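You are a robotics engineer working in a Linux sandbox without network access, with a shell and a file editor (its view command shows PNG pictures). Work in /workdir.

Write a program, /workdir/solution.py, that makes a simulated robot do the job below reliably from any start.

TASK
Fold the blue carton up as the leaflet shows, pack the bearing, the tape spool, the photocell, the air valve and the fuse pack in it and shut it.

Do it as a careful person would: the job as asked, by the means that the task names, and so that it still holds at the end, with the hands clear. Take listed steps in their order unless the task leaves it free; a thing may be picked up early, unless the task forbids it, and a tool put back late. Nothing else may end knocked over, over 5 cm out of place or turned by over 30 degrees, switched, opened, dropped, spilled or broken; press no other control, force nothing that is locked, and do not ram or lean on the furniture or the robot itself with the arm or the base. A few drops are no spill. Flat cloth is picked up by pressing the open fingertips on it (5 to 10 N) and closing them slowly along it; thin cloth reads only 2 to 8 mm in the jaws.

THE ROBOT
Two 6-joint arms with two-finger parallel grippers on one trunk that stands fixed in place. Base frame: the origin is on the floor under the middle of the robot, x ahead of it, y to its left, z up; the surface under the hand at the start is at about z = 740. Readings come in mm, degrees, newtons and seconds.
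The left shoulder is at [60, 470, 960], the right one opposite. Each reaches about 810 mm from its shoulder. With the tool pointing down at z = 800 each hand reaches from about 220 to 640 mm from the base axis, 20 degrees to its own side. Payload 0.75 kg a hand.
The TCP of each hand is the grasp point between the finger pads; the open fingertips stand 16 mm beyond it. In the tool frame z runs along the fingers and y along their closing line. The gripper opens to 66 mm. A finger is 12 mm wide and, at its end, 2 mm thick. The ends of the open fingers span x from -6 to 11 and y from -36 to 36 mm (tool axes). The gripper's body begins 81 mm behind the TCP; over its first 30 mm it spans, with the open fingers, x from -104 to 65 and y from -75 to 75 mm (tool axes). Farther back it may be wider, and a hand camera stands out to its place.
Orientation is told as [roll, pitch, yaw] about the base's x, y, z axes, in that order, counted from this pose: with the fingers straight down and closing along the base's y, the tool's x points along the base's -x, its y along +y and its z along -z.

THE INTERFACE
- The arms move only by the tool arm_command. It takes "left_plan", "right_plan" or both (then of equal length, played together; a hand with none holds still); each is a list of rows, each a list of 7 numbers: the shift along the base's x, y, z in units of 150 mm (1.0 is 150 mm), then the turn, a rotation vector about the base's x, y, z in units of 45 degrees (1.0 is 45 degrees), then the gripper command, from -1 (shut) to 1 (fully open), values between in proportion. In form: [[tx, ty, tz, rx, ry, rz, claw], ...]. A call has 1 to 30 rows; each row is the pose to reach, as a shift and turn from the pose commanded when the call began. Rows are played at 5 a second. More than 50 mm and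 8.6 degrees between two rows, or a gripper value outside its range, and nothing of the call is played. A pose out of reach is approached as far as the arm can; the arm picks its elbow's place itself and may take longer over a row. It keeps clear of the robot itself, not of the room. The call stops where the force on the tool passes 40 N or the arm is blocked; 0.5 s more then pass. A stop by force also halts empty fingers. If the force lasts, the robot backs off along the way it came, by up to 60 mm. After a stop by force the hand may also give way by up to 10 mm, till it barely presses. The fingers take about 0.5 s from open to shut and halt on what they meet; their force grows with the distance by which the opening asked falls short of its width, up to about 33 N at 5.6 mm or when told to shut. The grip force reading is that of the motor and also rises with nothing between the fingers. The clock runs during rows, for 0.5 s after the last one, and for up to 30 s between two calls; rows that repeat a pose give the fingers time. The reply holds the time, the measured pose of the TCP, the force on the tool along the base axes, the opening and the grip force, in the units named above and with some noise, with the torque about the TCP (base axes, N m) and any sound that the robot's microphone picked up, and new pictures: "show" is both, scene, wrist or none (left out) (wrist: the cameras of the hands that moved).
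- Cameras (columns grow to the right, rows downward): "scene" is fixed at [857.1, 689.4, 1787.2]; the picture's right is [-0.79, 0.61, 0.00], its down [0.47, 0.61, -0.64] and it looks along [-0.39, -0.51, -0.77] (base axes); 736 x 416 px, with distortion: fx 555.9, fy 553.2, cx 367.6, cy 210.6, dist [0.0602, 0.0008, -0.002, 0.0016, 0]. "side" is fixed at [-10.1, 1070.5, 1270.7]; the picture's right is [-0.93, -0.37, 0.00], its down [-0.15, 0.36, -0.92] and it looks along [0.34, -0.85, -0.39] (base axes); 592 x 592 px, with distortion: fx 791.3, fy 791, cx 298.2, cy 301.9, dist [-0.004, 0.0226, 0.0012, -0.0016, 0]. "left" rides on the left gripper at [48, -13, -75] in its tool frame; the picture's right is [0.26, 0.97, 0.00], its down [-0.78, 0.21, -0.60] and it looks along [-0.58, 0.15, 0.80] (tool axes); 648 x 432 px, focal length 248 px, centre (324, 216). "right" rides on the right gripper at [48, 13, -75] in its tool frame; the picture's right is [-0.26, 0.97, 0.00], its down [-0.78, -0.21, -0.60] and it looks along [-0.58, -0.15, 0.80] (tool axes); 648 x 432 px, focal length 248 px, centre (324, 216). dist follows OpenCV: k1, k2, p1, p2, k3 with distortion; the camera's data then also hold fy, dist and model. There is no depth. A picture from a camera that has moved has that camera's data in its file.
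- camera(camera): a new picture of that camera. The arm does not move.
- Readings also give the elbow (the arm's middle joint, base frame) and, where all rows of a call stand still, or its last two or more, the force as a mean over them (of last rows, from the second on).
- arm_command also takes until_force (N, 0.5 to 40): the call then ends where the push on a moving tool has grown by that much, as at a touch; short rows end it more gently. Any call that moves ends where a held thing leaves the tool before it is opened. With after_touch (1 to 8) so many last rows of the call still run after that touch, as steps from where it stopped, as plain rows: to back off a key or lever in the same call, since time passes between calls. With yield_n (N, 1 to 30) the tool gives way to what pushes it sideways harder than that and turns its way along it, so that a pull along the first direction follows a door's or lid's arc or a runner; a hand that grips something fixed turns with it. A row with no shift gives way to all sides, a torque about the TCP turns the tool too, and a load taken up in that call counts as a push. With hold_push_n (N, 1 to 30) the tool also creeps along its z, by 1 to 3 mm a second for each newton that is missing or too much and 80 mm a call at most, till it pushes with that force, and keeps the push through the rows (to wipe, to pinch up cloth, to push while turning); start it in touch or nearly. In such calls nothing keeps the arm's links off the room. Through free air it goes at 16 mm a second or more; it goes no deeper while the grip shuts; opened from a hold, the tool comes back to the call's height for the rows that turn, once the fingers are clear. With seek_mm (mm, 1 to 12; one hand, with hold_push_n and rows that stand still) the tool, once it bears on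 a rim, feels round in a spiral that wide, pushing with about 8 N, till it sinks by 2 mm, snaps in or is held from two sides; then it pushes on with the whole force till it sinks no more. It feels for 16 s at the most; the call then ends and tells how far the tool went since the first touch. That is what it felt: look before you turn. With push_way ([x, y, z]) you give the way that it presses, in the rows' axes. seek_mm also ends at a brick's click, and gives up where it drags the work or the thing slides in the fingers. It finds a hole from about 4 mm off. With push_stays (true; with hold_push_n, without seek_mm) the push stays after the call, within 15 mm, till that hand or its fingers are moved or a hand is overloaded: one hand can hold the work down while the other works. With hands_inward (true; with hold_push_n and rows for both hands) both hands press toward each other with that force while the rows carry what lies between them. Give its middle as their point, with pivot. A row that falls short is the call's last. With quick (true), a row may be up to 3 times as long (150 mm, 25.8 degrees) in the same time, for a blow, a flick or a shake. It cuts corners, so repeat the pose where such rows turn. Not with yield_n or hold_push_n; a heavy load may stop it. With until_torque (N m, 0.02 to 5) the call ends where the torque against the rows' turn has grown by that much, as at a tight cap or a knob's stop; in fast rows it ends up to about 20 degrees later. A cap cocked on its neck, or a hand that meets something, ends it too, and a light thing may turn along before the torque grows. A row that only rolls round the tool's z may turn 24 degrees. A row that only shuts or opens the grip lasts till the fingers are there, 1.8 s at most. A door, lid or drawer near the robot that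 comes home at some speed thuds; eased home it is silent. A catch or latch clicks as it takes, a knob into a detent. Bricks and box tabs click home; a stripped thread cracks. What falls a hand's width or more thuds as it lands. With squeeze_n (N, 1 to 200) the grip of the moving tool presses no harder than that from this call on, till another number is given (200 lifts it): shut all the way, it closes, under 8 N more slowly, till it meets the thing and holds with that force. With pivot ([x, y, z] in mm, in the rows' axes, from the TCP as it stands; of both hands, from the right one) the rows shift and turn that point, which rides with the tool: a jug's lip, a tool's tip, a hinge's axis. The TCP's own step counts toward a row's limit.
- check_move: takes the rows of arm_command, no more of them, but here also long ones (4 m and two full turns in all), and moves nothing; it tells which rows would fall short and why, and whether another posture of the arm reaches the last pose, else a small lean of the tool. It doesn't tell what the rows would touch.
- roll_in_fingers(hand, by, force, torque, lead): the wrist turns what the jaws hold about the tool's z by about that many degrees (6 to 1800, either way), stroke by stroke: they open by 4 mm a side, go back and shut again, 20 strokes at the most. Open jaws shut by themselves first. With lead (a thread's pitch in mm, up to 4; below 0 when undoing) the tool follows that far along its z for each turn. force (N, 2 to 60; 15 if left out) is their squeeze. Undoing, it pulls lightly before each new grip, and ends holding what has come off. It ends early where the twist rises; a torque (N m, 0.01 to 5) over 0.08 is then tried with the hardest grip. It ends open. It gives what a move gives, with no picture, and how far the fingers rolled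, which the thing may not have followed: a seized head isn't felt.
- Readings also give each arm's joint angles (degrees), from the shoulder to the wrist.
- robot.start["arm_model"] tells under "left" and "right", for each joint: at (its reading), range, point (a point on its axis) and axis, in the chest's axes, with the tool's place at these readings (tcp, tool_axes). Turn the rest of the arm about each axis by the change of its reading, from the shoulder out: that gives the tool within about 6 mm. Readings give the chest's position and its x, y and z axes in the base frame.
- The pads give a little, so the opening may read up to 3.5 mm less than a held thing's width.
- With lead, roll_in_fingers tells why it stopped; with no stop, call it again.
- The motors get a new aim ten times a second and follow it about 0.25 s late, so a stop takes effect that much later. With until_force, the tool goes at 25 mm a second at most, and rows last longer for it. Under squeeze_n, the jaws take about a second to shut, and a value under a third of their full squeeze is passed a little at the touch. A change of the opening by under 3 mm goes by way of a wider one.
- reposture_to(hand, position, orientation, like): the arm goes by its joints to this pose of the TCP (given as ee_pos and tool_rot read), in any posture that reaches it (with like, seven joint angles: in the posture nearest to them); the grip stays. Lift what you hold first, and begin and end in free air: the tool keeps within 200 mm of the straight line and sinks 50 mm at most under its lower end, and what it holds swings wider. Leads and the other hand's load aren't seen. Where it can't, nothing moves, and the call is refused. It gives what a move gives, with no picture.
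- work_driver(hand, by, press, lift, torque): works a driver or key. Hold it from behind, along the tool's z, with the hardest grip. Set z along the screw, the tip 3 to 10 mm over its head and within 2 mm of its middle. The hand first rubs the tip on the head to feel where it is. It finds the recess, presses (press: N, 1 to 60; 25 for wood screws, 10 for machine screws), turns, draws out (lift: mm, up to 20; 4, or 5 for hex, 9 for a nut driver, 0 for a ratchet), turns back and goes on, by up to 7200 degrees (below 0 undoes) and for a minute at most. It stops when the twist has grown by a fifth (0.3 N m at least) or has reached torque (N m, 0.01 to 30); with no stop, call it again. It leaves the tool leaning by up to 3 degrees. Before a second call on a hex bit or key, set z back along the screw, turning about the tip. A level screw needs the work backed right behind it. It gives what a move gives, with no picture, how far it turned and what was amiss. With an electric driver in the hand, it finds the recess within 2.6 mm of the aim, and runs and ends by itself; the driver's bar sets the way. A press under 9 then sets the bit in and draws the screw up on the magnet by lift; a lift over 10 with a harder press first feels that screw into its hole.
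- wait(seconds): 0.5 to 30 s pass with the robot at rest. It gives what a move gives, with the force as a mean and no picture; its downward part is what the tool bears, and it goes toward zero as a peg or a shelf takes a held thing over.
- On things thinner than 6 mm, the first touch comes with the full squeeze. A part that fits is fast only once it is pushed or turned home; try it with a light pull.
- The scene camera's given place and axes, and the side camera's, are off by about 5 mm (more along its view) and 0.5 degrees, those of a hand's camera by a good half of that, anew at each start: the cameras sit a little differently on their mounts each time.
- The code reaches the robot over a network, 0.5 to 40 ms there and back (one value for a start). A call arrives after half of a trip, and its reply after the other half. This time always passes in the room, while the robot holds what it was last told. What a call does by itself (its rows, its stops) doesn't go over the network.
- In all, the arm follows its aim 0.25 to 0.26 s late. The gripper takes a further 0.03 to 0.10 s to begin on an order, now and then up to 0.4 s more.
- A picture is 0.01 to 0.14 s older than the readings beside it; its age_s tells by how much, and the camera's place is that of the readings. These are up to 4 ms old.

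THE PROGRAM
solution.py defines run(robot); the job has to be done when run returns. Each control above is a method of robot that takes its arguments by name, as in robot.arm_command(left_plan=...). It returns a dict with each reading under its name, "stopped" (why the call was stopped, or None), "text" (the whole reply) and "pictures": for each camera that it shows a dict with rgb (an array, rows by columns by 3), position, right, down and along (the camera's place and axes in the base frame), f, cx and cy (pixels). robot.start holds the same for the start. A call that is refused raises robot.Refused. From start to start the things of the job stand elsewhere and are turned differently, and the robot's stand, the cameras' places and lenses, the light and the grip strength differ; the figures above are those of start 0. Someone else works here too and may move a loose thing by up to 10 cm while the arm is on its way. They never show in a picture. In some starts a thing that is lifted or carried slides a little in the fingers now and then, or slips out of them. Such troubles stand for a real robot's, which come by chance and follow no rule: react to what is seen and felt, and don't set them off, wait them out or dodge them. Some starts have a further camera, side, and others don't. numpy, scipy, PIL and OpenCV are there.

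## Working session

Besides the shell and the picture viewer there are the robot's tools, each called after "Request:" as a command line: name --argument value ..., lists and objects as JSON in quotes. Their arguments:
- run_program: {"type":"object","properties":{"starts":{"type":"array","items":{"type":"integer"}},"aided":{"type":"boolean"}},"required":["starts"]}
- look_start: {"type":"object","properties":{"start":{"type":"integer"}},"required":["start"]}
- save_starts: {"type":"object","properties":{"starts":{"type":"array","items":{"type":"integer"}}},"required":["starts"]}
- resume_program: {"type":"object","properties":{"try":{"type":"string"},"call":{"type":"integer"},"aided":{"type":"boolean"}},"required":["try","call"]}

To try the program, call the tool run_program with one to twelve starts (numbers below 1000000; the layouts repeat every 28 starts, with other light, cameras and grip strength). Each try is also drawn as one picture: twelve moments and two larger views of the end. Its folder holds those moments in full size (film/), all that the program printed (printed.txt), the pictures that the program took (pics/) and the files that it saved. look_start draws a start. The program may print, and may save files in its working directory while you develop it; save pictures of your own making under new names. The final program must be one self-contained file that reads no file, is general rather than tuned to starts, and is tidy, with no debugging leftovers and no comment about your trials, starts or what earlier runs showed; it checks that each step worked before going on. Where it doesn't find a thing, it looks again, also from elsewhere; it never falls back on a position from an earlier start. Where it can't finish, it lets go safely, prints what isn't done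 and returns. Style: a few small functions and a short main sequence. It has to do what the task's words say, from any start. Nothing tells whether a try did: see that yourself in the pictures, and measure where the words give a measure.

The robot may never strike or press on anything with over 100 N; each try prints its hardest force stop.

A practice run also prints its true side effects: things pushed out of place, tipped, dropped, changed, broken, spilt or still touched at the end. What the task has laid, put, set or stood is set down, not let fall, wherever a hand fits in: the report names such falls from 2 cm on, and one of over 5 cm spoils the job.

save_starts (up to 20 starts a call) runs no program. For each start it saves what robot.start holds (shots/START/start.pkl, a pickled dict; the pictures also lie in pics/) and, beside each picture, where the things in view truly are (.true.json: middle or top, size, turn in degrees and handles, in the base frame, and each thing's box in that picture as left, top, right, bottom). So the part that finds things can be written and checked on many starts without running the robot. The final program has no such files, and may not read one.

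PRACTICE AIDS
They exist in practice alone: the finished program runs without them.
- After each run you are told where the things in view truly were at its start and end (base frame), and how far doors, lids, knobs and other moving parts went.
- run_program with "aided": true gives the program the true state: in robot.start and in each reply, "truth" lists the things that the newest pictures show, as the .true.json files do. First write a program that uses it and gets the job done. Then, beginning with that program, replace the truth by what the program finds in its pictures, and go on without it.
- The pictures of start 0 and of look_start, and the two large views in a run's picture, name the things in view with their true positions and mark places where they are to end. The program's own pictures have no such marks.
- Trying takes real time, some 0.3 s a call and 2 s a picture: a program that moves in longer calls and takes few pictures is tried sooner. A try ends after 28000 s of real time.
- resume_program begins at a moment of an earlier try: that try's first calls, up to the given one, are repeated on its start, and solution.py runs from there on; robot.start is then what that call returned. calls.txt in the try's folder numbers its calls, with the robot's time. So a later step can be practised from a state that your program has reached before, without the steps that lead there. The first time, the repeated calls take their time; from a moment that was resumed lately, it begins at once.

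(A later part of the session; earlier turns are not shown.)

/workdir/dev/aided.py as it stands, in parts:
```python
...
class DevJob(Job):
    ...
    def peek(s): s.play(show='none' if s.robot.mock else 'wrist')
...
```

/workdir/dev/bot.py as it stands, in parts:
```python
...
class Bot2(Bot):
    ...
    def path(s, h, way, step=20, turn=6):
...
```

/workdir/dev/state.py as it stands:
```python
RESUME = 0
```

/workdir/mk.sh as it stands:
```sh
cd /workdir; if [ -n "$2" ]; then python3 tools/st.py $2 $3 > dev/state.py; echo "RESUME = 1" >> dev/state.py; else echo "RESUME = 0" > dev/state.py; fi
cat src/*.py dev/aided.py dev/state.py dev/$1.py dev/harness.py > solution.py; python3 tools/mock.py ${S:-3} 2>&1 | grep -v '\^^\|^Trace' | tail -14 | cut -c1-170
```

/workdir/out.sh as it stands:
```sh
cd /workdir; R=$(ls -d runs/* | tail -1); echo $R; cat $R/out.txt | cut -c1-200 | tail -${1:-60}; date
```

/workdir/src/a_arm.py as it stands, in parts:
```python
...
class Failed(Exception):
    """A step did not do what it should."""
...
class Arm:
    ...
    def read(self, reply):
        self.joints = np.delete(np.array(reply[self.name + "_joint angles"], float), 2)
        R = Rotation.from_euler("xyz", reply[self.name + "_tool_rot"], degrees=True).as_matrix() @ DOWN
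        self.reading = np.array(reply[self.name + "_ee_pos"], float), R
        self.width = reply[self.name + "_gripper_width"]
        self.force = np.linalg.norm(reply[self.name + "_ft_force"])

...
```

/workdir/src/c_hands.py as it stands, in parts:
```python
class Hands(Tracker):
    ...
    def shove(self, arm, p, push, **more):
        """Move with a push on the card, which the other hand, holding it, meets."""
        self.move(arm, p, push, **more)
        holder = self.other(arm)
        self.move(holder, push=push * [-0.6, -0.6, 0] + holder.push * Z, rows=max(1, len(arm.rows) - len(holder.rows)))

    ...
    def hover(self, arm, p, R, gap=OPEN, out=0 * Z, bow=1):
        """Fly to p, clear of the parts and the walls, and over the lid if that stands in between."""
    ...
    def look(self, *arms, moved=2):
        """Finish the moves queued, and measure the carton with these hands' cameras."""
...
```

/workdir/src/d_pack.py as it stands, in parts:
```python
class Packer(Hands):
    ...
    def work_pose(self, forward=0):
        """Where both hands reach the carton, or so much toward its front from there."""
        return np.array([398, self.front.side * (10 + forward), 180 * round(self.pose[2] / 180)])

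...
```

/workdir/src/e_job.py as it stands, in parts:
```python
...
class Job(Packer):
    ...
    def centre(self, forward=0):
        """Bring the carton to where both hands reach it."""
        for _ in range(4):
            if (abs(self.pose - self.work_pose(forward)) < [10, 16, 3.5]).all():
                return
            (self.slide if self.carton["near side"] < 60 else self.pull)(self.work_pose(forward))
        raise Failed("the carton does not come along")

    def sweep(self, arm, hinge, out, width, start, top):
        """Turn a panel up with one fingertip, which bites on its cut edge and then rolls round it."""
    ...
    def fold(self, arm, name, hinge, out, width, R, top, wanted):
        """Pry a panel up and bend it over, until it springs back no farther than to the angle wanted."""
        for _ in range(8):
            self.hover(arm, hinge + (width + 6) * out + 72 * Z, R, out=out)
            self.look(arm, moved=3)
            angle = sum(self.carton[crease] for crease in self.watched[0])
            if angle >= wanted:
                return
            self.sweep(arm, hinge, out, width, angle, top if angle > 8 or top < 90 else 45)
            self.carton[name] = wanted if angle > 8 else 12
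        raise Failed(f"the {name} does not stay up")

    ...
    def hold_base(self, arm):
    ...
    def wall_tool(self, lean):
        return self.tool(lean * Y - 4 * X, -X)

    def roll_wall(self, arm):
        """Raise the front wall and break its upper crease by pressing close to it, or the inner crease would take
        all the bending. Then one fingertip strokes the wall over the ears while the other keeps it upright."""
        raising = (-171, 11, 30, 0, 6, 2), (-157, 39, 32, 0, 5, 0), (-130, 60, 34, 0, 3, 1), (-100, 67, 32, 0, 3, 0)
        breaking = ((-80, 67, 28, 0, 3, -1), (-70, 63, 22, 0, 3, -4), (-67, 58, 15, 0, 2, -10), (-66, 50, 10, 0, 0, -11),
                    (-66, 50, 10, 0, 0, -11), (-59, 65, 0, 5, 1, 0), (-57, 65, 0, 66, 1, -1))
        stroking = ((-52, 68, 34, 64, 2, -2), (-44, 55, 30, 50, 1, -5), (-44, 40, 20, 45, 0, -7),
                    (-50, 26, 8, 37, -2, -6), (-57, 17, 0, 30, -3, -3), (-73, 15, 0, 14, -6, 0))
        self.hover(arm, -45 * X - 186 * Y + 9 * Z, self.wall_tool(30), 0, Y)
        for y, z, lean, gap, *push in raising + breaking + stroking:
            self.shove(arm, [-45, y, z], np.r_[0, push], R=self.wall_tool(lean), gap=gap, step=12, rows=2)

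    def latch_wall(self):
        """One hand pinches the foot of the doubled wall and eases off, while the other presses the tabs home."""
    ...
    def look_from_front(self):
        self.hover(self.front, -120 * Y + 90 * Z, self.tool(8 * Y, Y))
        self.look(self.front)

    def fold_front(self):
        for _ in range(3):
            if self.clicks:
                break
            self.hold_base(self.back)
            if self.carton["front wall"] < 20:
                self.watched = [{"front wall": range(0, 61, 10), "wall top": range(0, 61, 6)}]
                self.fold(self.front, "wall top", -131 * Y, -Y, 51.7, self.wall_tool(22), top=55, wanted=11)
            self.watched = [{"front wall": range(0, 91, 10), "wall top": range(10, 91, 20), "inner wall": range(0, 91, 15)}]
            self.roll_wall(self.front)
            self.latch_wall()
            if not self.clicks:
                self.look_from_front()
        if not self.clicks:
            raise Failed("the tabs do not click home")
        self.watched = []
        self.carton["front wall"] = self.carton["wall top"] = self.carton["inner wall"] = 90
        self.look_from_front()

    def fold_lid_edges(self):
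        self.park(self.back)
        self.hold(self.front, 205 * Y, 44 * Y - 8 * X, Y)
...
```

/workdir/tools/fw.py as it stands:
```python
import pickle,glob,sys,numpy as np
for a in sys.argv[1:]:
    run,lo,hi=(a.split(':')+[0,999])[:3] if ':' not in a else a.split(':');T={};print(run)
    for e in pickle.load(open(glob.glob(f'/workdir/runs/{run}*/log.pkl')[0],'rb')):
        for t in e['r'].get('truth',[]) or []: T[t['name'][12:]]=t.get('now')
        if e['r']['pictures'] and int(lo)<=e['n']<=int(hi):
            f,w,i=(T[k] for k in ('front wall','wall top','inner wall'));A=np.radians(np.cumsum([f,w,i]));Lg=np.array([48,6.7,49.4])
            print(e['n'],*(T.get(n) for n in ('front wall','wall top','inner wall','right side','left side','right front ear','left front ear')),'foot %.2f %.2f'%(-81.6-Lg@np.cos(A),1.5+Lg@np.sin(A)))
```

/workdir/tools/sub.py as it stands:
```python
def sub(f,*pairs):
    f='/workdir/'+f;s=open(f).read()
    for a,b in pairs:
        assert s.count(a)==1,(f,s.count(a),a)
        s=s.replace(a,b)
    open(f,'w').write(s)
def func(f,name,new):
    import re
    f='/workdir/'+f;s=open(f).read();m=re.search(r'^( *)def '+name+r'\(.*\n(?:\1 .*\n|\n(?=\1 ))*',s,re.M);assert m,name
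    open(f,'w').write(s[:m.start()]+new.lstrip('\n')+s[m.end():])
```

```bash
cd /workdir && cat an.sh lg.sh; sh an.sh 078 32 56 110 | cut -c1-200; python3 tools/fw.py 078_start32:77:200 078_start35:68:200 078_start48:86:200 078_start51:87:200
```

```text
cd /workdir; awk -v a=${3:-0} -v b=${4:-9999} '$1+0>=a && $1+0<=b && /=/ {s="";for(i=3;i<=NF;i++) if($i~/=/) s=s" "$i; printf "%s%s%s;", $1, substr($2,1,2), s} /STEP/ && $1+0>=a && $1+0<=b {print ""}' runs/$1_start$2/out.txt | grep .
cd /workdir; grep -v " fit \|look_round\|so far\|FIND" runs/$1_start$2/out.txt | awk -v a=${3:-0} -v b=${4:-9999} '{if ($1+0>0) n=$1+0; if (n>=a && n<=b) print}' | cut -c1-${5:-150} | sed 's/-0\([, ]\)/0\1/g'
56fo ls=90 lbe=-32 lfe=-36;
59fo ls=82 lbe=89 lfe=-37;62fo rbe=90 rs=83;
69fo lfe=87 ls=72;70ri ls=92;71ri ls=91;75fo rfe=89 rs=74;76ri rs=92;
81sw iw=28 wt=24;82fo iw=9 wt=6;84la iw=12 fw=19 wt=116;85lo iw=20 wt=65 fw=22 lfe=84;88pu rs=90;94la lfe=89 fw=14 wt=59 iw=18 ls=83;97la lfe=87 rfe=91 rs=92;101lo wt=56 rfe=89;
078_start32
77 0.1 -0.0 0.1 91.9 90.8 88.7 86.8 foot -185.70 1.77
78 0.1 -0.0 0.1 91.9 90.8 88.7 86.8 foot -185.70 1.77
81 -0.1 24.2 27.9 91.9 90.7 88.7 86.8 foot -166.13 43.08
82 0.6 6.0 8.9 91.9 90.7 88.7 86.8 foot -183.86 15.97
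84 18.8 115.7 12.3 91.9 91.4 88.7 86.6 foot -81.01 48.80
85 21.7 64.6 20.0 91.9 90.4 88.7 84.5 foot -112.77 73.35
88 21.6 64.6 20.0 89.9 90.4 88.7 84.5 foot -112.89 73.29
94 13.9 58.6 17.8 89.9 83.4 88.7 88.6 foot -129.95 68.82
97 13.9 58.6 17.8 92.0 83.4 90.6 86.8 foot -129.95 68.82
98 13.9 58.6 17.8 92.0 83.4 90.5 87.1 foot -129.95 68.82
99 14.0 58.6 17.8 92.0 83.4 90.5 86.9 foot -129.83 68.90
100 14.0 58.6 17.8 91.9 83.4 90.4 86.8 foot -129.83 68.90
101 13.6 55.7 16.8 91.9 83.4 88.9 86.7 foot -133.98 68.34
105 13.7 55.7 16.8 91.9 83.4 88.7 86.7 foot -133.87 68.43
110 14.7 55.7 16.8 75.9 72.2 88.6 86.6 foot -132.69 69.33
111 14.7 55.7 16.8 75.9 72.2 88.6 86.6 foot -132.69 69.33
112 14.7 55.7 16.8 75.9 72.2 88.6 86.6 foot -132.69 69.33
113 14.7 55.7 16.8 75.9 72.2 88.6 86.6 foot -132.69 69.33
114 14.7 55.7 16.8 75.9 72.2 88.6 86.6 foot -132.69 69.33
115 14.7 55.7 16.8 75.9 72.2 88.6 86.6 foot -132.69 69.33
119 14.8 55.7 16.8 75.9 72.3 88.6 86.5 foot -132.57 69.42
078_start35
68 -0.0 -0.0 0.0 74.7 91.5 83.8 87.6 foot -185.70 1.50
69 -0.0 -0.0 0.0 74.7 91.5 83.8 87.6 foot -185.70 1.50
72 -0.1 23.6 37.2 74.6 91.5 83.8 87.6 foot -159.92 47.17
73 0.3 6.3 13.5 74.6 91.5 83.8 87.6 foot -182.65 19.50
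75 -0.0 104.6 65.4 73.7 87.0 83.8 90.2 foot -79.26 16.56
78 4.7 117.3 54.4 92.0 88.0 103.6 95.7 foot -76.59 14.22
79 9.3 69.4 31.9 92.0 88.7 103.6 87.6 foot -112.90 62.07
80 9.3 69.4 31.9 92.1 88.7 103.7 87.6 foot -112.90 62.07
81 9.3 69.4 31.9 74.7 88.7 84.0 87.6 foot -112.90 62.07
82 8.7 59.1 27.3 74.6 88.7 83.7 87.5 foot -127.19 64.17
88 9.0 61.1 28.7 74.6 86.3 83.7 89.5 foot -123.73 64.13
91 9.0 61.1 28.7 59.5 86.2 64.8 87.6 foot -123.73 64.13
92 9.0 61.1 28.7 56.8 86.2 64.8 87.6 foot -123.73 64.13
93 9.0 61.1 28.7 56.7 86.3 64.8 87.6 foot -123.73 64.13
94 9.0 61.1 28.7 57.3 86.3 64.8 87.6 foot -123.73 64.13
95 8.6 56.7 26.6 57.4 86.3 64.9 87.5 foot -130.22 64.14
98 9.4 56.7 26.6 57.3 86.3 65.1 87.5 foot -129.34 64.81
101 9.5 56.7 26.6 57.3 86.3 65.1 87.4 foot -129.23 64.89
104 9.5 56.7 26.6 57.3 86.3 65.2 87.4 foot -129.23 64.89
107 9.6 56.7 26.6 57.3 86.3 65.2 87.4 foot -129.12 64.98
112 9.6 56.7 26.6 57.3 86.3 65.2 87.4 foot -129.12 64.98
113 9.6 56.7 26.6 57.3 86.3 65.2 87.4 foot -129.12 64.98
114 9.6 56.7 26.6 57.3 86.3 65.2 87.4 foot -129.12 64.98
115 9.6 56.7 26.6 57.3 86.3 65.2 87.4 foot -129.12 64.98
116 9.6 56.7 26.6 57.3 86.3 65.2 87.4 foot -129.12 64.98
117 9.6 56.7 26.6 57.3 86.3 65.2 87.4 foot -129.12 64.98
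118 9.6 56.7 26.6 57.3 86.3 65.2 87.4 foot -129.12 64.98
121 11.2 65.0 29.8 57.6 86.3 65.2 87.1 foot -116.67 64.82
122 11.2 65.0 29.8 57.6 86.3 65.2 87.1 foot -116.67 64.82
125 11.2 65.0 29.8 57.6 86.3 65.2 87.1 foot -116.67 64.82
126 11.2 65.0 29.8 57.6 86.3 65.2 87.1 foot -116.67 64.82
078_start48
86 0.0 -0.0 0.1 90.6 91.9 85.5 90.5 foot -185.70 1.59
87 0.0 -0.0 0.1 90.6 91.9 85.5 90.5 foot -185.70 1.59
90 -0.1 33.2 21.8 90.6 91.9 85.5 90.5 foot -163.62 45.49
91 0.4 11.3 5.6 90.6 91.9 85.5 90.5 foot -183.32 17.88
93 -5.2 144.4 17.6 88.5 91.5 91.7 90.5 foot -78.93 20.99
96 -0.1 140.9 19.3 84.6 92.2 93.5 94.0 foot -77.96 22.47
97 -0.1 142.6 16.8 82.8 92.2 93.1 94.0 foot -78.07 22.96
98 -0.0 141.8 16.9 80.7 92.2 92.8 94.0 foot -78.31 23.59
99 -0.1 142.0 16.9 80.7 92.1 92.9 93.5 foot -78.27 23.41
100 6.0 83.6 9.5 80.8 92.0 85.5 92.0 foot -121.57 62.00
104 6.0 83.5 9.5 80.8 92.0 85.5 92.0 foot -121.67 62.01
106 2.3 73.9 7.5 81.5 92.0 88.2 92.0 foot -136.58 59.03
109 2.4 73.9 7.5 81.2 92.2 85.7 92.3 foot -136.48 59.13
110 2.4 73.9 7.5 81.4 92.2 85.5 92.4 foot -136.48 59.13
111 2.4 73.9 7.5 81.4 92.2 85.5 93.5 foot -136.48 59.13
112 2.4 73.9 7.5 81.4 92.1 85.5 92.1 foot -136.48 59.13
113 2.4 73.5 7.5 81.4 92.1 85.5 92.1 foot -136.87 59.08
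117 2.4 73.5 7.5 81.4 92.1 85.5 92.1 foot -136.87 59.08
119 2.3 71.4 7.0 78.8 92.1 87.8 92.1 foot -139.43 58.61
122 2.3 71.4 7.0 78.7 92.2 87.4 92.2 foot -139.43 58.61
123 2.4 71.4 7.0 78.7 92.2 85.5 92.2 foot -139.33 58.71
124 2.4 71.4 7.0 78.8 92.2 85.6 92.2 foot -139.33 58.71
125 2.4 71.4 7.0 78.8 92.1 85.5 92.1 foot -139.33 58.71
126 2.4 71.4 7.0 78.8 92.1 85.5 92.1 foot -139.33 58.71
131 2.4 71.4 7.0 78.8 92.1 85.5 92.1 foot -139.33 58.71
132 2.4 71.4 7.0 78.8 92.1 85.5 92.1 foot -139.33 58.71
133 2.4 71.4 7.0 78.8 92.1 85.5 92.1 foot -139.33 58.71
134 2.4 71.4 7.0 78.8 92.1 85.5 92.1 foot -139.33 58.71
135 2.4 71.4 7.0 78.8 92.1 85.5 92.1 foot -139.33 58.71
136 2.4 71.4 7.0 78.8 92.1 85.5 92.1 foot -139.33 58.71
140 2.4 71.4 7.0 78.8 92.1 85.5 92.1 foot -139.33 58.71
142 2.4 73.9 7.5 78.1 92.1 87.8 92.1 foot -136.48 59.13
145 2.4 73.9 7.5 78.4 92.2 86.4 92.5 foot -136.48 59.13
146 2.4 73.9 7.5 78.5 92.2 87.6 92.2 foot -136.48 59.13
147 2.4 73.9 7.5 78.7 92.2 85.6 92.2 foot -136.48 59.13
148 2.4 73.9 7.5 78.7 92.1 85.7 92.1 foot -136.48 59.13
149 2.4 73.9 7.5 78.7 92.1 85.6 92.1 foot -136.48 59.13
153 2.5 73.9 7.5 78.7 92.1 85.5 92.1 foot -136.38 59.23
155 2.3 72.0 7.0 76.4 92.1 88.3 92.1 foot -138.85 58.71
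158 2.3 72.0 7.0 76.2 92.2 85.5 92.2 foot -138.85 58.71
159 2.3 72.0 7.0 76.3 92.2 86.1 92.2 foot -138.85 58.71
160 2.3 72.0 7.0 76.4 92.2 86.6 92.2 foot -138.85 58.71
161 2.3 72.0 7.0 76.4 92.1 86.5 92.1 foot -138.85 58.71
162 2.3 72.0 7.0 76.4 92.1 85.7 92.1 foot -138.85 58.71
166 2.4 72.0 7.0 76.4 92.1 85.5 92.1 foot -138.75 58.81
168 2.6 83.4 8.7 79.1 92.1 87.8 92.1 foot -125.97 59.59
171 2.6 83.4 8.7 79.0 92.2 85.5 92.3 foot -125.97 59.59
172 2.7 83.4 8.7 79.0 92.2 85.5 92.3 foot -125.87 59.67
173 2.7 83.4 8.7 79.0 92.2 85.5 92.2 foot -125.87 59.67
174 2.7 83.4 8.7 79.0 92.1 85.5 92.1 foot -125.87 59.67
175 2.1 75.9 7.4 79.0 92.1 85.5 92.1 foot -134.92 59.05
078_start51
87 0.0 -0.0 0.0 91.9 90.1 91.2 85.6 foot -185.70 1.50
88 0.0 -0.1 0.0 91.9 90.1 91.2 85.6 foot -185.70 1.40
91 0.6 0.1 0.3 91.9 90.1 91.2 85.5 foot -185.69 2.95
92 0.6 0.1 0.3 91.9 90.0 91.2 85.5 foot -185.69 2.95
95 24.1 12.9 11.7 91.9 90.0 91.2 85.5 foot -163.37 62.24
96 7.7 1.1 1.1 91.9 90.0 91.2 85.5 foot -184.45 17.45
99 37.3 7.9 6.8 91.9 90.0 91.1 85.5 foot -154.92 74.27
100 14.6 1.1 1.2 91.9 89.5 91.1 85.5 foot -181.77 29.77
102 90.8 10.6 4.6 91.4 87.8 91.1 97.9 foot -65.99 103.55
107 48.0 5.1 1.5 91.4 87.8 91.2 85.6 foot -146.36 82.80
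108 48.0 5.1 1.5 91.4 87.8 91.2 85.6 foot -146.36 82.80
109 48.0 5.1 1.5 91.4 87.8 91.2 85.6 foot -146.36 82.80
110 48.0 5.1 1.5 91.4 87.8 91.2 85.6 foot -146.36 82.80
111 48.0 5.1 1.5 91.4 87.8 91.2 85.6 foot -146.36 82.80
112 48.0 5.1 1.5 91.4 87.8 91.2 85.6 foot -146.36 82.80
115 47.6 5.1 1.5 88.9 87.8 91.2 85.6 foot -146.92 82.34
```

```bash
cd /workdir && sh lg.sh 078 35 57 68 170; echo; sh lg.sh 078 48 12 24 200; echo; sh lg.sh 078 51 8 20 170
```

```text
57 fold_ear l -70,-123,77 e 0,1,1 F -1,0,3 w66/0 lfe=88 ls=73
57 FIT l ok (161, 152) pose 404,16,181 err 3,3,-1 wob 0,0,0 fs 74/73 ffe 88/88
58 right_side r 1,39,4 e 0,-2,0 F 1,3,19 w0/26 l -96,-26,35 e 1,4,-1 F -13,8,-6 w66/0 ls=92
59 right_side r 1,39,4 e 0,-2,0 F 1,3,20 w0/26 l -71,-124,77 e -1,0,1 F -9,4,-4 w66/0 [401, 14, 741, -178, 0]
59 FIT l ok (187, 176) pose 403,17,181 err 2,3,-1 wob 0,0,0 fs 92/92
60 fold_ear l 71,-125,75 e 1,-1,-1 F 3,-2,2 w66/0
60 FIT l ok (184, 177) pose 402,17,181 err 1,3,-1 wob 0,0,0 ns 65/66 nfe -11/-10
61 fold_ear l 82,-34,11 e 1,1,0 F -4,6,-4 w20/0
62 fold_ear l 67,-123,77 e -3,2,1 F 4,-4,1 w66/0 [402, 14, 741, -178, 0] rfe=84 rs=60
62 FIT l ok (190, 179) pose 400,18,182 err -2,4,0 wob 0,0,-1 ns 63/60 nfe 85/84
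63 right_side r -2,41,3 e 0,-2,0 F -2,1,17 w0/26 l 96,-29,37 e -1,1,1 F 6,-5,5 w66/0 rs=92
64 right_side r -2,41,3 e 0,-2,0 F 4,4,18 w0/25 l 69,-122,77 e -1,2,1 F -6,5,-3 w66/0 rs=75
64 FIT l ok (172, 165) pose 399,19,182 err -3,5,0 wob 0,0,-1 ns 77/75
65 right_side r -2,41,4 e 0,-3,0 F -2,2,21 w0/26 l 96,-32,37 e -1,-2,1 F 8,-7,3 w66/0 rs=92
66 right_side r -2,41,4 e 0,-3,0 F 1,2,20 w0/25 l 69,-123,76 e -1,1,0 F -6,5,-3 w66/0 rs=75
66 FIT l ok (184, 176) pose 400,19,182 err -2,5,0 wob 0,0,0 ns 77/75
67 right_side r -2,41,4 e -1,-3,0 F -4,1,20 w0/25 l 96,-31,38 e -1,-1,2 F 11,-10,4 w66/0 rs=92
68 right_side r -2,41,4 e -1,-3,0 F 4,4,19 w0/26 l 69,-123,76 e -1,1,0 F -5,5,-3 w66/0 rs=75
68 FIT l ok (199, 191) pose 399,19,182 err -3,5,0 wob 0,0,0 ns 77/75
68 STEP 5 fold the front wall over them 209.1

12 slide r 98,-144,79 e 0,-2,-2 F 0,0,-5 w66/0 l -108,141,80 e 2,0,0 F -2,0,-5 w66/0 [390, -17, 742, 3, 0]
12 FIT l ok (77, 75) pose 389,-16,3 err -1,1,0 wob 0,0,-0
12 STEP 2 fold the sides up 43.5
13 hold_base l 1,330,130 e 1,0,0 F -7,-3,-2 w66/0
14 hold r -9,10,46 e 1,0,1 F 5,-5,2 w0/26
15 hold r -9,11,4 e 1,1,0 F 5,-5,19 w0/25
16 fold l 150,43,72 e -1,3,0 F 2,6,1 w66/0 [390, -16, 741, 3, 0]
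16 FIT l ok (133, 132) pose 390,-15,3 err 0,1,0 wob 0,0,0 ns 3/0 nfe -2/0 nbe 0/0
17 touch l 151,42,1 e 0,2,0 F 1,3,7 w66/0
17    !! left hand out of reach, approached as far as the arm can: row 6 (row 6: the arm would meet the robot's body; short by 5.0 mm and 1.0 degrees)
Could not fold the sides up: out of reach
18 let_go l 152,45,113 e 2,3,-7 F -1,-1,-5 w66/0
19 let_go r -7,10,120 e 0,0,0 F 0,1,-5 w66/0

8 STEP 1 bring the blank within reach 14.6
9 slide r -110,142,80 e 0,1,0 F 17,6,0 w66/0 l 99,-141,80 e 1,1,0 F 5,-10,0 w66/0
9 FIT l ok (218, 203) pose 477,-58,185 err 0,-2,0 wob 0,0,-0
10 touch r -126,151,1 e 0,0,0 F -8,-3,11 w0/25 l 113,-152,3 e 0,0,2 F 1,-2,12 w0/26
11 slide r -109,138,2 e 1,-3,1 F -13,-8,0 w0/25 l 97,-141,3 e -1,1,1 F -5,6,-3 w0/26
12 slide r -107,141,77 e 3,0,-4 F 0,-1,-5 w66/0 l 98,-142,82 e 0,0,-1 F -1,-1,-5 w66/0 [349, -38, 742, -161, 0] lfe=1
12 FIT l BAD (10, 0) pose 398,10,180 err 49,48,-19 wob 0,0,0
Could not bring the blank within reach: the carton is not as it was expected
13 let_go l 98,-142,120 e -1,0,0 F 0,0,-4 w66/0
14 let_go r -107,141,118 e 0,0,-2 F -2,-2,-4 w66/0
```

```bash
cd /workdir && cat dev/harness.py tools/st.py tools/sub.py; sed -n 1,60p tools/mock.py
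```

```text
import pickle, builtins, sys, base64, zlib, traceback
np.set_printoptions(precision=1, suppress=True, linewidth=200)
def print(*a): builtins.print(*a, file=open('out.txt', 'a'))
class Spy:
    def __init__(s, robot):
        s.r = robot; s.start = robot.start; s.Refused = robot.Refused; s.n = 0; s.log = [dict(tag='start', r=robot.start, last=robot.start, n=-1)]; s.said = {}; s.job = None; s.last = robot.start
        s.mock = type(robot).__name__ == 'Mock'; s.T = {t['name']: t for t in robot.start.get('truth', [])}; s.verbose = True
    def call(s, name, kw):
        r = getattr(s.r, name)(**kw); s.n += 1; f = sys._getframe(2)
        while f.f_code.co_name in ('play', 'view', 'look', 'peek', '<lambda>', '<listcomp>'): f = f.f_back
        tag = f.f_code.co_name; j = s.job
        if name != 'camera': s.last = r
        for t in r.get('truth', []) or []: s.T[t['name']] = t
        s.log.append(dict(tag=tag, r=r, last=s.last, n=s.n, kw=kw, state=pickle.dumps(s.state())))
        o = []
        for t in r.get('truth', []) if r['pictures'] else []:
            k = ''.join(w[0] for w in t['name'][12:].split())
            if 'now' in t and abs(t['now']-s.said.get(k, 0)) > 1.2: s.said[k] = t['now']; o.append(f"{k}={t['now']:.0f}")
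            if t['name'] == 'blue carton' and s.said.get(k) != (v := [int(x) for x in t['centre']+[t['yaw'], t['tilt']]]): s.said[k] = v; o.append(str(v))
        for a in j.arms if s.verbose else ():
            if a.name+'_plan' in kw:
                a.read(r); C = j.axes.T; I = lambda v: ','.join(f'{x:.0f}' for x in v)
                o.insert(0, f"{a.name[0]} {I(C@(a.tip()-j.origin))} e {I(C@(a.tip()-a.aim()[0])) if not a.rows else ''} F {I(C@r[a.name+'_ft_force'])} w{a.width:.0f}/{r[a.name+'_gripper_force']:.0f}")
        if o: print(s.n, tag, *o)
        for l in r['text'].split('\n') if name != 'camera' else ():
            if not l.startswith(('clock','left_','right_','chest','stops so far','left joints allow','right joints allow')): print(s.n, '   !!', l[:250])
        return r
    def state(s):
        d = {k: v for k, v in s.job.__dict__.items() if k not in ('robot', 'arms', 'front', 'back', 'carton', 'parts')}
        return dict(parts=[(p.place, p.yaw) for p in s.job.parts], job=d, angles=s.job.carton.angles, arms=[a.__dict__ for a in s.job.arms], n=s.n, said=s.said, T=s.T)
    def restore(s):
        d = pickle.loads(zlib.decompress(base64.b64decode(STATE))); s.n, s.said, s.T = d['n'], d['said'], d['T']; s.job.__dict__.update(d['job']); s.job.carton.angles = d['angles']; s.job.place(s.job.pose)
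        for p, e in zip(s.job.parts, d['parts']): p.place, p.yaw = e
        for a, e in zip(s.job.arms, d['arms']):
            a.__dict__.update(e); a.rows = []
            if s.mock:
                Q = a.inverse(*a.sent); s.r.q[a.name] = Q[np.abs(Q-a.q).sum(1).argmin()]; s.r.g[a.name] = a.gap; s.r.n = s.n
            else: a.read(s.start)
    def arm_command(s, **kw): return s.call('arm_command', kw)
    def reposture_to(s, **kw): return s.call('reposture_to', kw)
    def camera(s, **kw): return s.call('camera', kw)
    def wait(s, **kw): return s.call('wait', kw)
def run(robot):
    spy = Spy(robot); spy.job = job = DevJob(spy)
    if RESUME: spy.restore()
    if spy.mock: STIFFNESS[:] *= 1000
    try: main(job)
    except Exception:
        print(traceback.format_exc()[-900:])
        if spy.mock: raise
    finally:
        print('clock', spy.last['clock']); pickle.dump(spy.log, open('log.pkl', 'wb'))
import pickle,sys,zlib,base64,glob,numpy as np
L=pickle.load(open(glob.glob(f'/workdir/runs/{sys.argv[1]}*/log.pkl')[0],'rb'));e=[e for e in L[1:] if e['n']==int(sys.argv[2])][0]
print('STATE =',base64.b64encode(zlib.compress(e['state'])))
def sub(f,*pairs):
    f='/workdir/'+f;s=open(f).read()
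    for a,b in pairs:
        assert s.count(a)==1,(f,s.count(a),a)
        s=s.replace(a,b)
    open(f,'w').write(s)
def func(f,name,new):
    import re
    f='/workdir/'+f;s=open(f).read();m=re.search(r'^( *)def '+name+r'\(.*\n(?:\1 .*\n|\n(?=\1 ))*',s,re.M);assert m,name
    open(f,'w').write(s[:m.start()]+new.lstrip('\n')+s[m.end():])
import sys,os,pickle,traceback;sys.path[:0]=['/workdir/tools','/workdir/dev']
from kin import *
import geo,runpy
from scipy.optimize import nnls
def dist(A,B):
    D=(A[:,None]-B[None]).reshape(-1,3);w=nnls(np.vstack([D.T,np.full(len(D),1e4)]),[0,0,0,1e4])[0];return np.linalg.norm(w@D)
def check(q,g,n,seen):
    H={h:[P@fk(h,q[h])[1].T+fk(h,q[h])[0] for P in hand_parts(h,g[h])] for h in HANDS};m=[]
    for h in HANDS:
        for i,P in enumerate(H[h]):
            if P[:,0].min()<185 and (d:=dist(P,box((0,172),(-600,600),(790,833))))<10: m.append((f'{h} platform',d,i))
            if i>1 and P[:,2].min()<715: m.append((f'{h} table',0,i))
    for i,A in enumerate(H['left']):
        for j,B in enumerate(H['right']):
            if (A.min(0)<B.max(0)+12).all() and (B.min(0)<A.max(0)+12).all() and (d:=dist(A,B))<12: m.append(('hands',d,(i,j)))
    for k,d,i in m: seen[n,k]=min(seen.get((n,k),(99,)),(round(float(d)),i))
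SEEN={}
def tag(): return '.'.join(f.name for f in traceback.extract_stack() if 'solution' in f.filename and f.name not in('run','main','go','attempt','play','call','arm_command','view','look','peek'))+(str([f.lineno for f in traceback.extract_stack() if f.name=='shut_lid'] or ''))
class Mock:
    class Refused(Exception): pass
    def __init__(s,n):
        s.start=pickle.load(open(f'/workdir/shots/{n}/start.pkl','rb'));s.start['truth']=list(geo.truth(n).values())
        s.q={h:joints(s.start,h) for h in HANDS};s.g={h:66 for h in HANDS};s.t=0;s.n=0
    def rep(s):
        s.n+=1;r=dict(s.start,pictures={},text='clock'+' click'*('latch_wall.hold' in tag()),clock=round(s.t,1))
        for h in HANDS:
            p,R=fk(h,s.q[h]);r[h+'_ee_pos']=list(p);r[h+'_tool_rot']=list(R2rpy(R));r[h+'_joint angles']=list(np.insert(s.q[h],2,0));r[h+'_gripper_width']=s.g[h] or 30*any(f.name in('pack','set_aside') for f in traceback.extract_stack())
        return r
    def arm_command(s,**k):
        n=len(k.get('left_plan') or k['right_plan']);tr={h:[(s.q[h],s.g[h])]*n for h in HANDS}
        for h in HANDS:
            if h+'_plan' in k:
                p,R=fk(h,s.q[h]);pp,RR=p,R;n=len(k[h+'_plan'])
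                for i,w in enumerate(np.array(k[h+'_plan'])):
                    p1,R1=p+w[:3]*150,vr(w[3:6]*45)@R
                    assert np.linalg.norm(p1-pp)<=50 and np.linalg.norm(rv(R1@RR.T))<=8.6
                    q=ik(h,p1,R1,s.q[h]);pp,RR=p1,R1
                    if abs(q-s.q[h]).max()>22 or q[2]<22: SEEN[tag(),h+' jump/q3']=(round(abs(q-s.q[h]).max()),round(q[2]))
                    m=np.minimum(q-[-175,-104,2,-175,-105,-175],[175,70,178,175,126,175]-q)*[1,3,1,1,1,1]
                    if m.min()<20: SEEN[tag(),h+' limit']=min(SEEN.get((tag(),h+' limit'),(99,)),(round(m.min()),list(map(int,q))))
                    s.q[h]=q;s.g[h]=(w[6]+1)*33;tr[h][i]=(q,s.g[h])
        seen=SEEN
        for i in range(n): check({h:tr[h][i][0] for h in HANDS},{h:tr[h][i][1] for h in HANDS},tag(),seen)
        s.t+=n*.2+.5;return s.rep()
    def reposture_to(s,hand,position,orientation,like):
        s.q[hand]=ik(hand,np.array(position),rpy2R(orientation));return s.rep()
    def wait(s,seconds): return s.rep()
    def camera(s,camera): s.n+=1;return s.start
os.makedirs(D:='/workdir/tmp/mock'+sys.argv[1],exist_ok=True);os.chdir(D);open('out.txt','w');m=Mock(int(sys.argv[1]));runpy.run_path('/workdir/solution.py')['run'](m);print('ok',m.n,'calls',round(m.t),'s');[print(' ',*k,v) for k,v in SEEN.items()]
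```

```bash
cd /workdir && sh an.sh 078 35 12 57 | cut -c1-700; sh an.sh 078 51 34 87 | cut -c1-700; cat > tmp/e.py <<'EOF'
exec(open('tools/sub.py').read())
func('src/e_job.py','roll_wall','''
    def stroke(self, finger, *path):
        """Lead the inner or outer fingertip across the front wall by rows of y, z, lean, gap and push in y and z."""
        y, z, lean, gap = path[0]
        self.hover(self.front, np.array([-45, y, z]), self.wall_tool(lean), gap, finger)
        for y, z, lean, gap, *push in path[1:]:
            self.shove(self.front, [-45, y, z], np.r_[0, push], R=self.wall_tool(lean), gap=gap, step=12, rows=2)
            self.peek()  # dev

    def raise_wall(self):
        self.stroke(-Y, (-198, 6, 40, 66), (-177, 7, 40, 66, 3, 1), (-170, 27, 40, 66, 3, 2), (-158, 51, 40, 66, 3, 1),
                    (-139, 71, 40, 66, 3, 1), (-112, 84, 35, 40, 3, 1), (-86, 86, 30, 40, 3, 0),
                    (-125, 78, 30, 66, 0, 0), (-175, 75, 30, 66, 0, 0))
        self.carton["front wall"] = 48

    def roll_wall(self):
        """The inner finger tips the wall over the ears while the outer one keeps it upright. It presses close to the
        upper crease, or the inner crease would take all the bending, and then strokes the wall down."""
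        self.stroke(Y, (-170, 62, 36, 0), (-124, 82, 40, 40, 2, 0), (-84, 88, 42, 66, 4, 0), (-66, 82, 44, 66, 6, -2),
                    (-48, 72, 44, 56, 5, -4), (-60, 62, 44, 32, 4, -5), (-65, 50, 42, 25, 4, -15), (-65, 50, 42, 25, 4, -15),
                    (-50, 54, 32, 40, 2, -4), (-44, 40, 20, 45, 0, -7), (-50, 26, 8, 37, -2, -6), (-57, 17, 0, 30, -3, -3),
                    (-73, 15, 0, 14, -6, 0))
''')
func('src/e_job.py','fold_front','''
    def fold_front(self):
        for _ in range(10):
            if self.clicks:
                self.watched = []
                self.carton["front wall"] = self.carton["wall top"] = self.carton["inner wall"] = 90
                return self.look_from_front()
            self.hold_base(self.back)
            self.watched = [{"front wall": range(0, 91, 6), "wall top": [*range(0, 30, 6), *range(30, 151, 15)]}]
            self.hover(self.front, -200 * Y + 80 * Z, self.wall_tool(22), out=-Y)
            self.look(self.front, moved=3)
            if 2 * self.carton["front wall"] + self.carton["wall top"] < 12:
                self.sweep(self.front, -131 * Y, -Y, 51.7, 0, 45)
                self.carton["wall top"] = 12
            elif self.carton["front wall"] < 30:
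                self.raise_wall()
            else:
                self.roll_wall()
                self.latch_wall()
        raise Failed("the tabs do not click home")
''')
sub('src/e_job.py',('''            angle = sum(self.carton[crease] for crease in self.watched[0])
''','''            angle = self.carton[name]
'''))
sub('src/d_pack.py',('np.array([398,','np.array([401,'))
sub('src/e_job.py',('< [10, 16, 3.5]','< [8, 16, 3.5]'))
EOF
python3 tmp/e.py; S=4 sh mk.sh i3 078_start32 82
```

```text
19sw rs=38;20fo rs=14;23sw rs=145 rbe=-21 rfe=-21;24fo rs=74 rbe=-11 rfe=-11;28sw ls=18;37sw ls=137 lbe=-4 lfe=-4;38sw ls=144 lbe=-18 lfe=-18;39sw ls=147 lbe=-29 lfe=-29;40sw ls=152 lbe=-44 lfe=-44;41sw ls=159 lbe=-68 lfe=-73;42sw lfe=-75;44fo ls=91 lbe=-35 lfe=-39;
47fo ls=83 lbe=88;50fo rbe=87 rs=66;
57fo lfe=88 ls=73;
41sw rs=34;42fo rs=14;45sw rs=145 rbe=-21 rfe=-21;46sw rs=151 rbe=-41 rfe=-41;47sw rs=159 rbe=-72 rfe=-72;48sw rbe=-76 rfe=-76;49sw rs=161;50sw rbe=-78 rfe=-78;52fo rs=93 rbe=-42 rfe=-42;56sw ls=15;60sw ls=137 lbe=-4 lfe=-4;61sw ls=142 lbe=-14 lfe=-14;62sw ls=145 lbe=-23 lfe=-23;63sw ls=148 lbe=-31 lfe=-31;64sw ls=153 lbe=-49 lfe=-49;65sw lbe=-63 ls=158 lfe=-69;66sw lfe=-71;67fo ls=89 lbe=-32 lfe=-35;
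70fo ls=82 lbe=89;73fo rbe=90 rs=82;
79fo lfe=86 ls=72;80ri ls=92;81ri ls=90;85fo rfe=91 rs=75;86ri rs=92;
ok 109 calls 42 s
```

Request:
resume_program --try "078_start32" --call 82 --aided true

```text
start 32: the program ran to its end; ended at 354 s after 68 calls; force stops 1, the hardest at 46 N; side effects: none; picture: runs/079_start32/film.png
truly, at the start (base frame, mm): blue carton middle [401.0, 98.0, 741.0], turned 163.0 degrees; bearing middle [708.0, 277.0, 749.0], turned -125.0 degrees; blue carton inside top [400.0, 96.0, 743.0], turned 163.0 degrees; tape spool middle [293.0, 454.0, 749.0], turned -105.0 degrees; photocell middle [347.0, 334.0, 749.0], turned -14.0 degrees; air valve middle [329.0, -356.0, 750.0], turned -23.0 degrees; fuse pack middle [429.0, -330.0, 749.0], turned 23.0 degrees; blue carton lid middle [339.0, -99.0, 741.0], turned to 0.0 degrees (shut 90.0, open 0.0); blue carton right front ear middle [317.0, 236.0, 741.0], turned to -0.0 degrees (shut 90.0, open 0.0); blue carton lid flap middle [311.0, -191.0, 741.0], turned to 0.0 degrees (shut 90.0, open 0.0); blue carton back wall middle [369.0, -3.0, 741.0], turned to -0.0 degrees (shut 90.0, open 0.0); blue carton right lid wing middle [233.0, -70.0, 741.0], turned to 0.0 degrees (shut 90.0, open 0.0); blue carton inner wall middle [448.0, 250.0, 741.0], turned to 0.0 degrees (shut 90.0, open 0.0); blue carton wall top middle [440.0, 225.0, 741.0], turned to -0.0 degrees (shut 90.0, open 0.0); blue carton left lid wing middle [444.0, -135.0, 741.0], turned to 0.0 degrees (shut 90.0, open 0.0); blue carton front wall middle [432.0, 199.0, 741.0], turned to -0.0 degrees (shut 90.0, open 0.0)
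truly, at the end (base frame, mm): blue carton middle [403.0, 11.0, 741.0], turned 175.0 degrees; blue carton inside top [403.0, 9.0, 743.0], turned 175.0 degrees; tape spool middle [293.0, 454.0, 749.0], turned -105.0 degrees; photocell middle [347.0, 334.0, 749.0], turned -14.0 degrees; air valve middle [324.0, -404.0, 750.0], turned -22.0 degrees; fuse pack middle [426.0, -391.0, 749.0], turned 24.0 degrees; blue carton inner wall middle [411.0, 100.0, 797.0], turned to 43.4 degrees (shut 90.0, open 0.0); blue carton wall top middle [413.0, 121.0, 782.0], turned to 54.9 degrees (shut 90.0, open 0.0); blue carton left front ear middle [486.0, 84.0, 773.0], turned to 86.7 degrees (shut 90.0, open 0.0); blue carton front wall middle [412.0, 107.0, 760.0], turned to 51.0 degrees (shut 90.0, open 0.0); blue carton right back ear middle [320.0, -61.0, 772.0], turned to 89.2 degrees (shut 90.0, open 0.0); blue carton left back ear middle [474.0, -74.0, 773.0], turned to 89.1 degrees (shut 90.0, open 0.0); blue carton right front ear middle [335.0, 96.0, 772.0], turned to 88.6 degrees (shut 90.0, open 0.0); blue carton left side middle [507.0, 2.0, 765.0], turned to 72.2 degrees (shut 90.0, open 0.0); blue carton back wall middle [394.0, -94.0, 742.0], turned to 0.1 degrees (shut 90.0, open 0.0); blue carton right side middle [301.0, 20.0, 765.0], turned to 74.5 degrees (shut 90.0, open 0.0)
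truly, parts that move: blue carton lid turns from 90 (shut) to 0 (open) degrees: 0 at the start, -0.2 to 0 on the way, -0.1 at the end; blue carton right front ear turns from 90 (shut) to 0 (open) degrees: -0 at the start, -78.9 to 169.8 on the way, 88.6 at the end; blue carton lid flap turns from 90 (shut) to 0 (open) degrees: 0 at the start, 0 to 0 on the way, 0 at the end; blue carton back wall turns from 90 (shut) to 0 (open) degrees: -0 at the start, -0 to 0.6 on the way, 0.1 at the end; blue carton right lid wing turns from 90 (shut) to 0 (open) degrees: 0 at the start, 0 to 0 on the way, 0 at the end; blue carton inner wall turns from 90 (shut) to 0 (open) degrees: 0 at the start, 0 to 87.5 on the way, 43.4 at the end; blue carton wall top turns from 90 (shut) to 0 (open) degrees: -0 at the start, -0.1 to 97.8 on the way, 54.9 at the end; blue carton left lid wing turns from 90 (shut) to 0 (open) degrees: 0 at the start, 0 to 0 on the way, 0 at the end
```

```bash
cd /workdir && cat o.sh; sh o.sh 50; sh lg.sh 078 35 20 24 170
```

```text
sh /workdir/out.sh ${1:-70} | sed 's/[rl] -\?[0-9],[34][0-9],[0-9] e [-0-9,]* F [-0-9,]* w0\/[0-9]* \?//; s/-0\([, ]\)/0\1/g'
runs/079_start32
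109 stroke l -45,-175,76 e 0,0,1 F -7,4,-4 w66/0 iw=12 wt=9 fw=38
110 fold_front l 1,-201,78 e 1,-1,-2 F 2,-1,2 w66/0
110 FIT l ok (99, 99) pose 399,15,179 err 4,1,0 wob 0,0,0 fw 25/38 wt 156/9
111 stroke l -41,-169,9 e 4,8,2 F 5,-2,3 w66/0 iw=10 wt=7 fw=30
112 stroke l -42,-162,31 e 3,8,4 F 0,0,-6 w66/0
113 stroke l -42,-151,53 e 3,7,2 F 0,1,-5 w66/0
114 stroke l -42,-133,73 e 3,6,2 F -1,1,-7 w66/0 fw=48
115 stroke l -44,-107,87 e 1,5,3 F 6,-5,2 w40/0 iw=13 wt=11 fw=65
116 stroke l -45,-83,88 e 0,3,2 F 8,-6,0 w40/1 wt=12 lfe=89 fw=80
117 stroke l -46,-128,77 e -1,-3,-1 F -9,5,-3 w66/0 wt=10 lfe=87 fw=50
118 stroke l -44,-176,76 e 1,-1,1 F -7,3,-3 w66/0 iw=12 wt=9 fw=40
119 fold_front l -1,-202,80 e -1,-2,0 F 1,0,2 w66/0
119 FIT l ok (106, 104) pose 399,15,179 err 4,1,0 wob 0,0,0 fw 30/40 wt 157/9
120 stroke l -41,-170,9 e 4,7,2 F 5,-2,4 w66/0 iw=10 wt=7 fw=30
121 stroke l -42,-163,30 e 3,7,3 F 0,0,-5 w66/0
122 stroke l -40,-151,54 e 5,7,3 F 0,1,-5 w66/0 fw=32
123 stroke l -40,-133,72 e 5,6,1 F -1,1,-6 w66/0 fw=48
124 stroke l -42,-108,85 e 3,4,1 F 6,-4,2 w40/0 iw=13 wt=10 fw=64
125 stroke l -44,-82,86 e 1,4,0 F 7,-7,2 w40/1 iw=14 wt=12 lfe=89 fw=80
126 stroke l -47,-127,78 e -2,-2,0 F -8,5,-3 w66/0 iw=13 wt=10 lfe=87 fw=51
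127 stroke l -45,-174,75 e 0,1,0 F -8,3,-3 w66/0 fw=41
128 fold_front l -1,-200,80 e -1,0,0 F -2,1,3 w66/0
128 FIT l ok (113, 90) pose 399,16,179 err 4,2,0 wob 0,0,0 fw 36/41 wt 35/9
129 stroke l -44,-123,82 e 1,1,0 F 6,-3,3 w40/0 fw=56
130 stroke l -43,-79,90 e 2,5,2 F 6,-4,4 w66/0 iw=16 wt=13 lfe=89 fw=82
131 stroke l -41,-60,82 e 4,6,0 F 5,-7,4 w66/0 wt=18 iw=21 fw=90 rfe=90
132 stroke l -41,-47,70 e 4,1,-2 F 5,-7,7 w56/0 lfe=91 wt=40 iw=27
133 stroke l -44,-57,61 e 1,3,-1 F 0,-2,6 w34/5 [396, 13, 741, 178, 0] lfe=93 wt=45 iw=28 rfe=93
134 stroke l -42,-64,44 e 3,1,-6 F 1,-2,9 w26/4 lfe=90 wt=97 fw=89 iw=25 rfe=90
135 stroke l -42,-63,44 e 3,2,-6 F 1,-2,9 w26/3
136 stroke l -40,-49,47 e 5,1,-7 F 2,-1,-1 w40/2 wt=86 iw=18 fw=87
137 stroke l -41,-43,34 e 4,1,-6 F 5,-3,4 w46/1 wt=97 iw=24
138 stroke l -43,-51,23 e 2,-1,-3 F 6,-3,6 w35/2 iw=43
139 stroke l -44,-57,16 e 1,0,-1 F 8,-5,5 w31/1 iw=56 fw=89 wt=98
140 stroke l -43,-66,17 e 2,7,2 F -3,12,0 w18/25 [395, 14, 741, 179, 0] iw=80 wt=85
141 latch_wall l -42,-76,17 e 3,2,2 F 11,-9,6 w17/20 iw=88 wt=80
142 fold_front l -1,-199,81 e -1,1,1 F -1,1,4 w66/0 wt=55 iw=44 fw=50 lfe=87
142 FIT l ok (59, 58) pose 399,16,179 err 4,2,0 wob 0,0,0 fw 48/50 wt 94/55
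143 stroke l -41,-119,82 e 4,5,0 F 6,-3,2 w40/0
144 stroke l -37,-74,90 e 8,10,2 F 5,-5,4 w66/0
145 stroke l -42,-61,87 e 3,5,5 F 8,-11,13 w66/0 [397, 13, 741, 178, 0] fw=53
146 stroke l -45,-39,90 e 0,9,18 F 14,-14,26 w55/0 [399, 12, 741, 176, 0] lfe=96 fw=91 rfe=96
147 stroke l -48,-54,73 e -3,6,11 F -2,-3,18 w30/0 [401, 10, 741, 176, 0] lfe=107 rfe=107
148 stroke l -48,-58,69 e -3,7,19 F 3,-3,4 w25/0 lfe=97 rfe=97
148    !! stopped in row 2 (left hand): the force on the tool passed its limit at 46 N (the readings are from after the stop); the commanded pose is now the measured one
Could not fold the front wall over them: stopped in row 2 (left hand): the force on the tool passed its limit at 46 N (the readings are from after the stop); the commanded pose is now the measured one
149 let_go l -48,-61,115 e 0,-3,-5 F -1,0,-5 w66/0
150 let_go r -2,44,116 e 1,1,-4 F 0,-2,-4 w66/0
GAVE UP
clock 353.6
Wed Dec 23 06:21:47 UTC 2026
20 fold r 152,41,72 e 1,1,0 F 0,0,-6 w66/0 l -12,12,5 e -2,2,1 F -2,-1,21 w0/26 rs=14
20 FIT r ok (113, 113) pose 397,14,179 err 0,4,-1 wob 0,0,0 ns 13/14 nfe -0/0 nbe -0/0
21 touch r 151,39,2 e 0,-1,1 F 1,3,9 w66/0
22 sweep r 141,42,2 e -4,2,1 F 16,8,3 w66/0 l -11,11,5 e -3,2,1 F -7,-1,18 w0/26
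23 sweep r 61,42,27 e 3,2,3 F 13,20,19 w31/4 l -12,11,5 e -3,2,1 F 0,-3,21 w0/26 [399, 10, 741, 180, 0] rs=145 rbe=-21 rfe=-21
24 fold r 148,40,74 e -3,0,2 F 3,7,1 w66/0 l -11,11,5 e -3,2,1 F 3,-4,20 w0/26 rs=74 rbe=-11 rfe=-11
24 FIT r ok (163, 162) pose 404,17,179 err 5,7,-1 wob 0,0,0 ns 69/74 nfe -13/-11 nbe -1/-11
```

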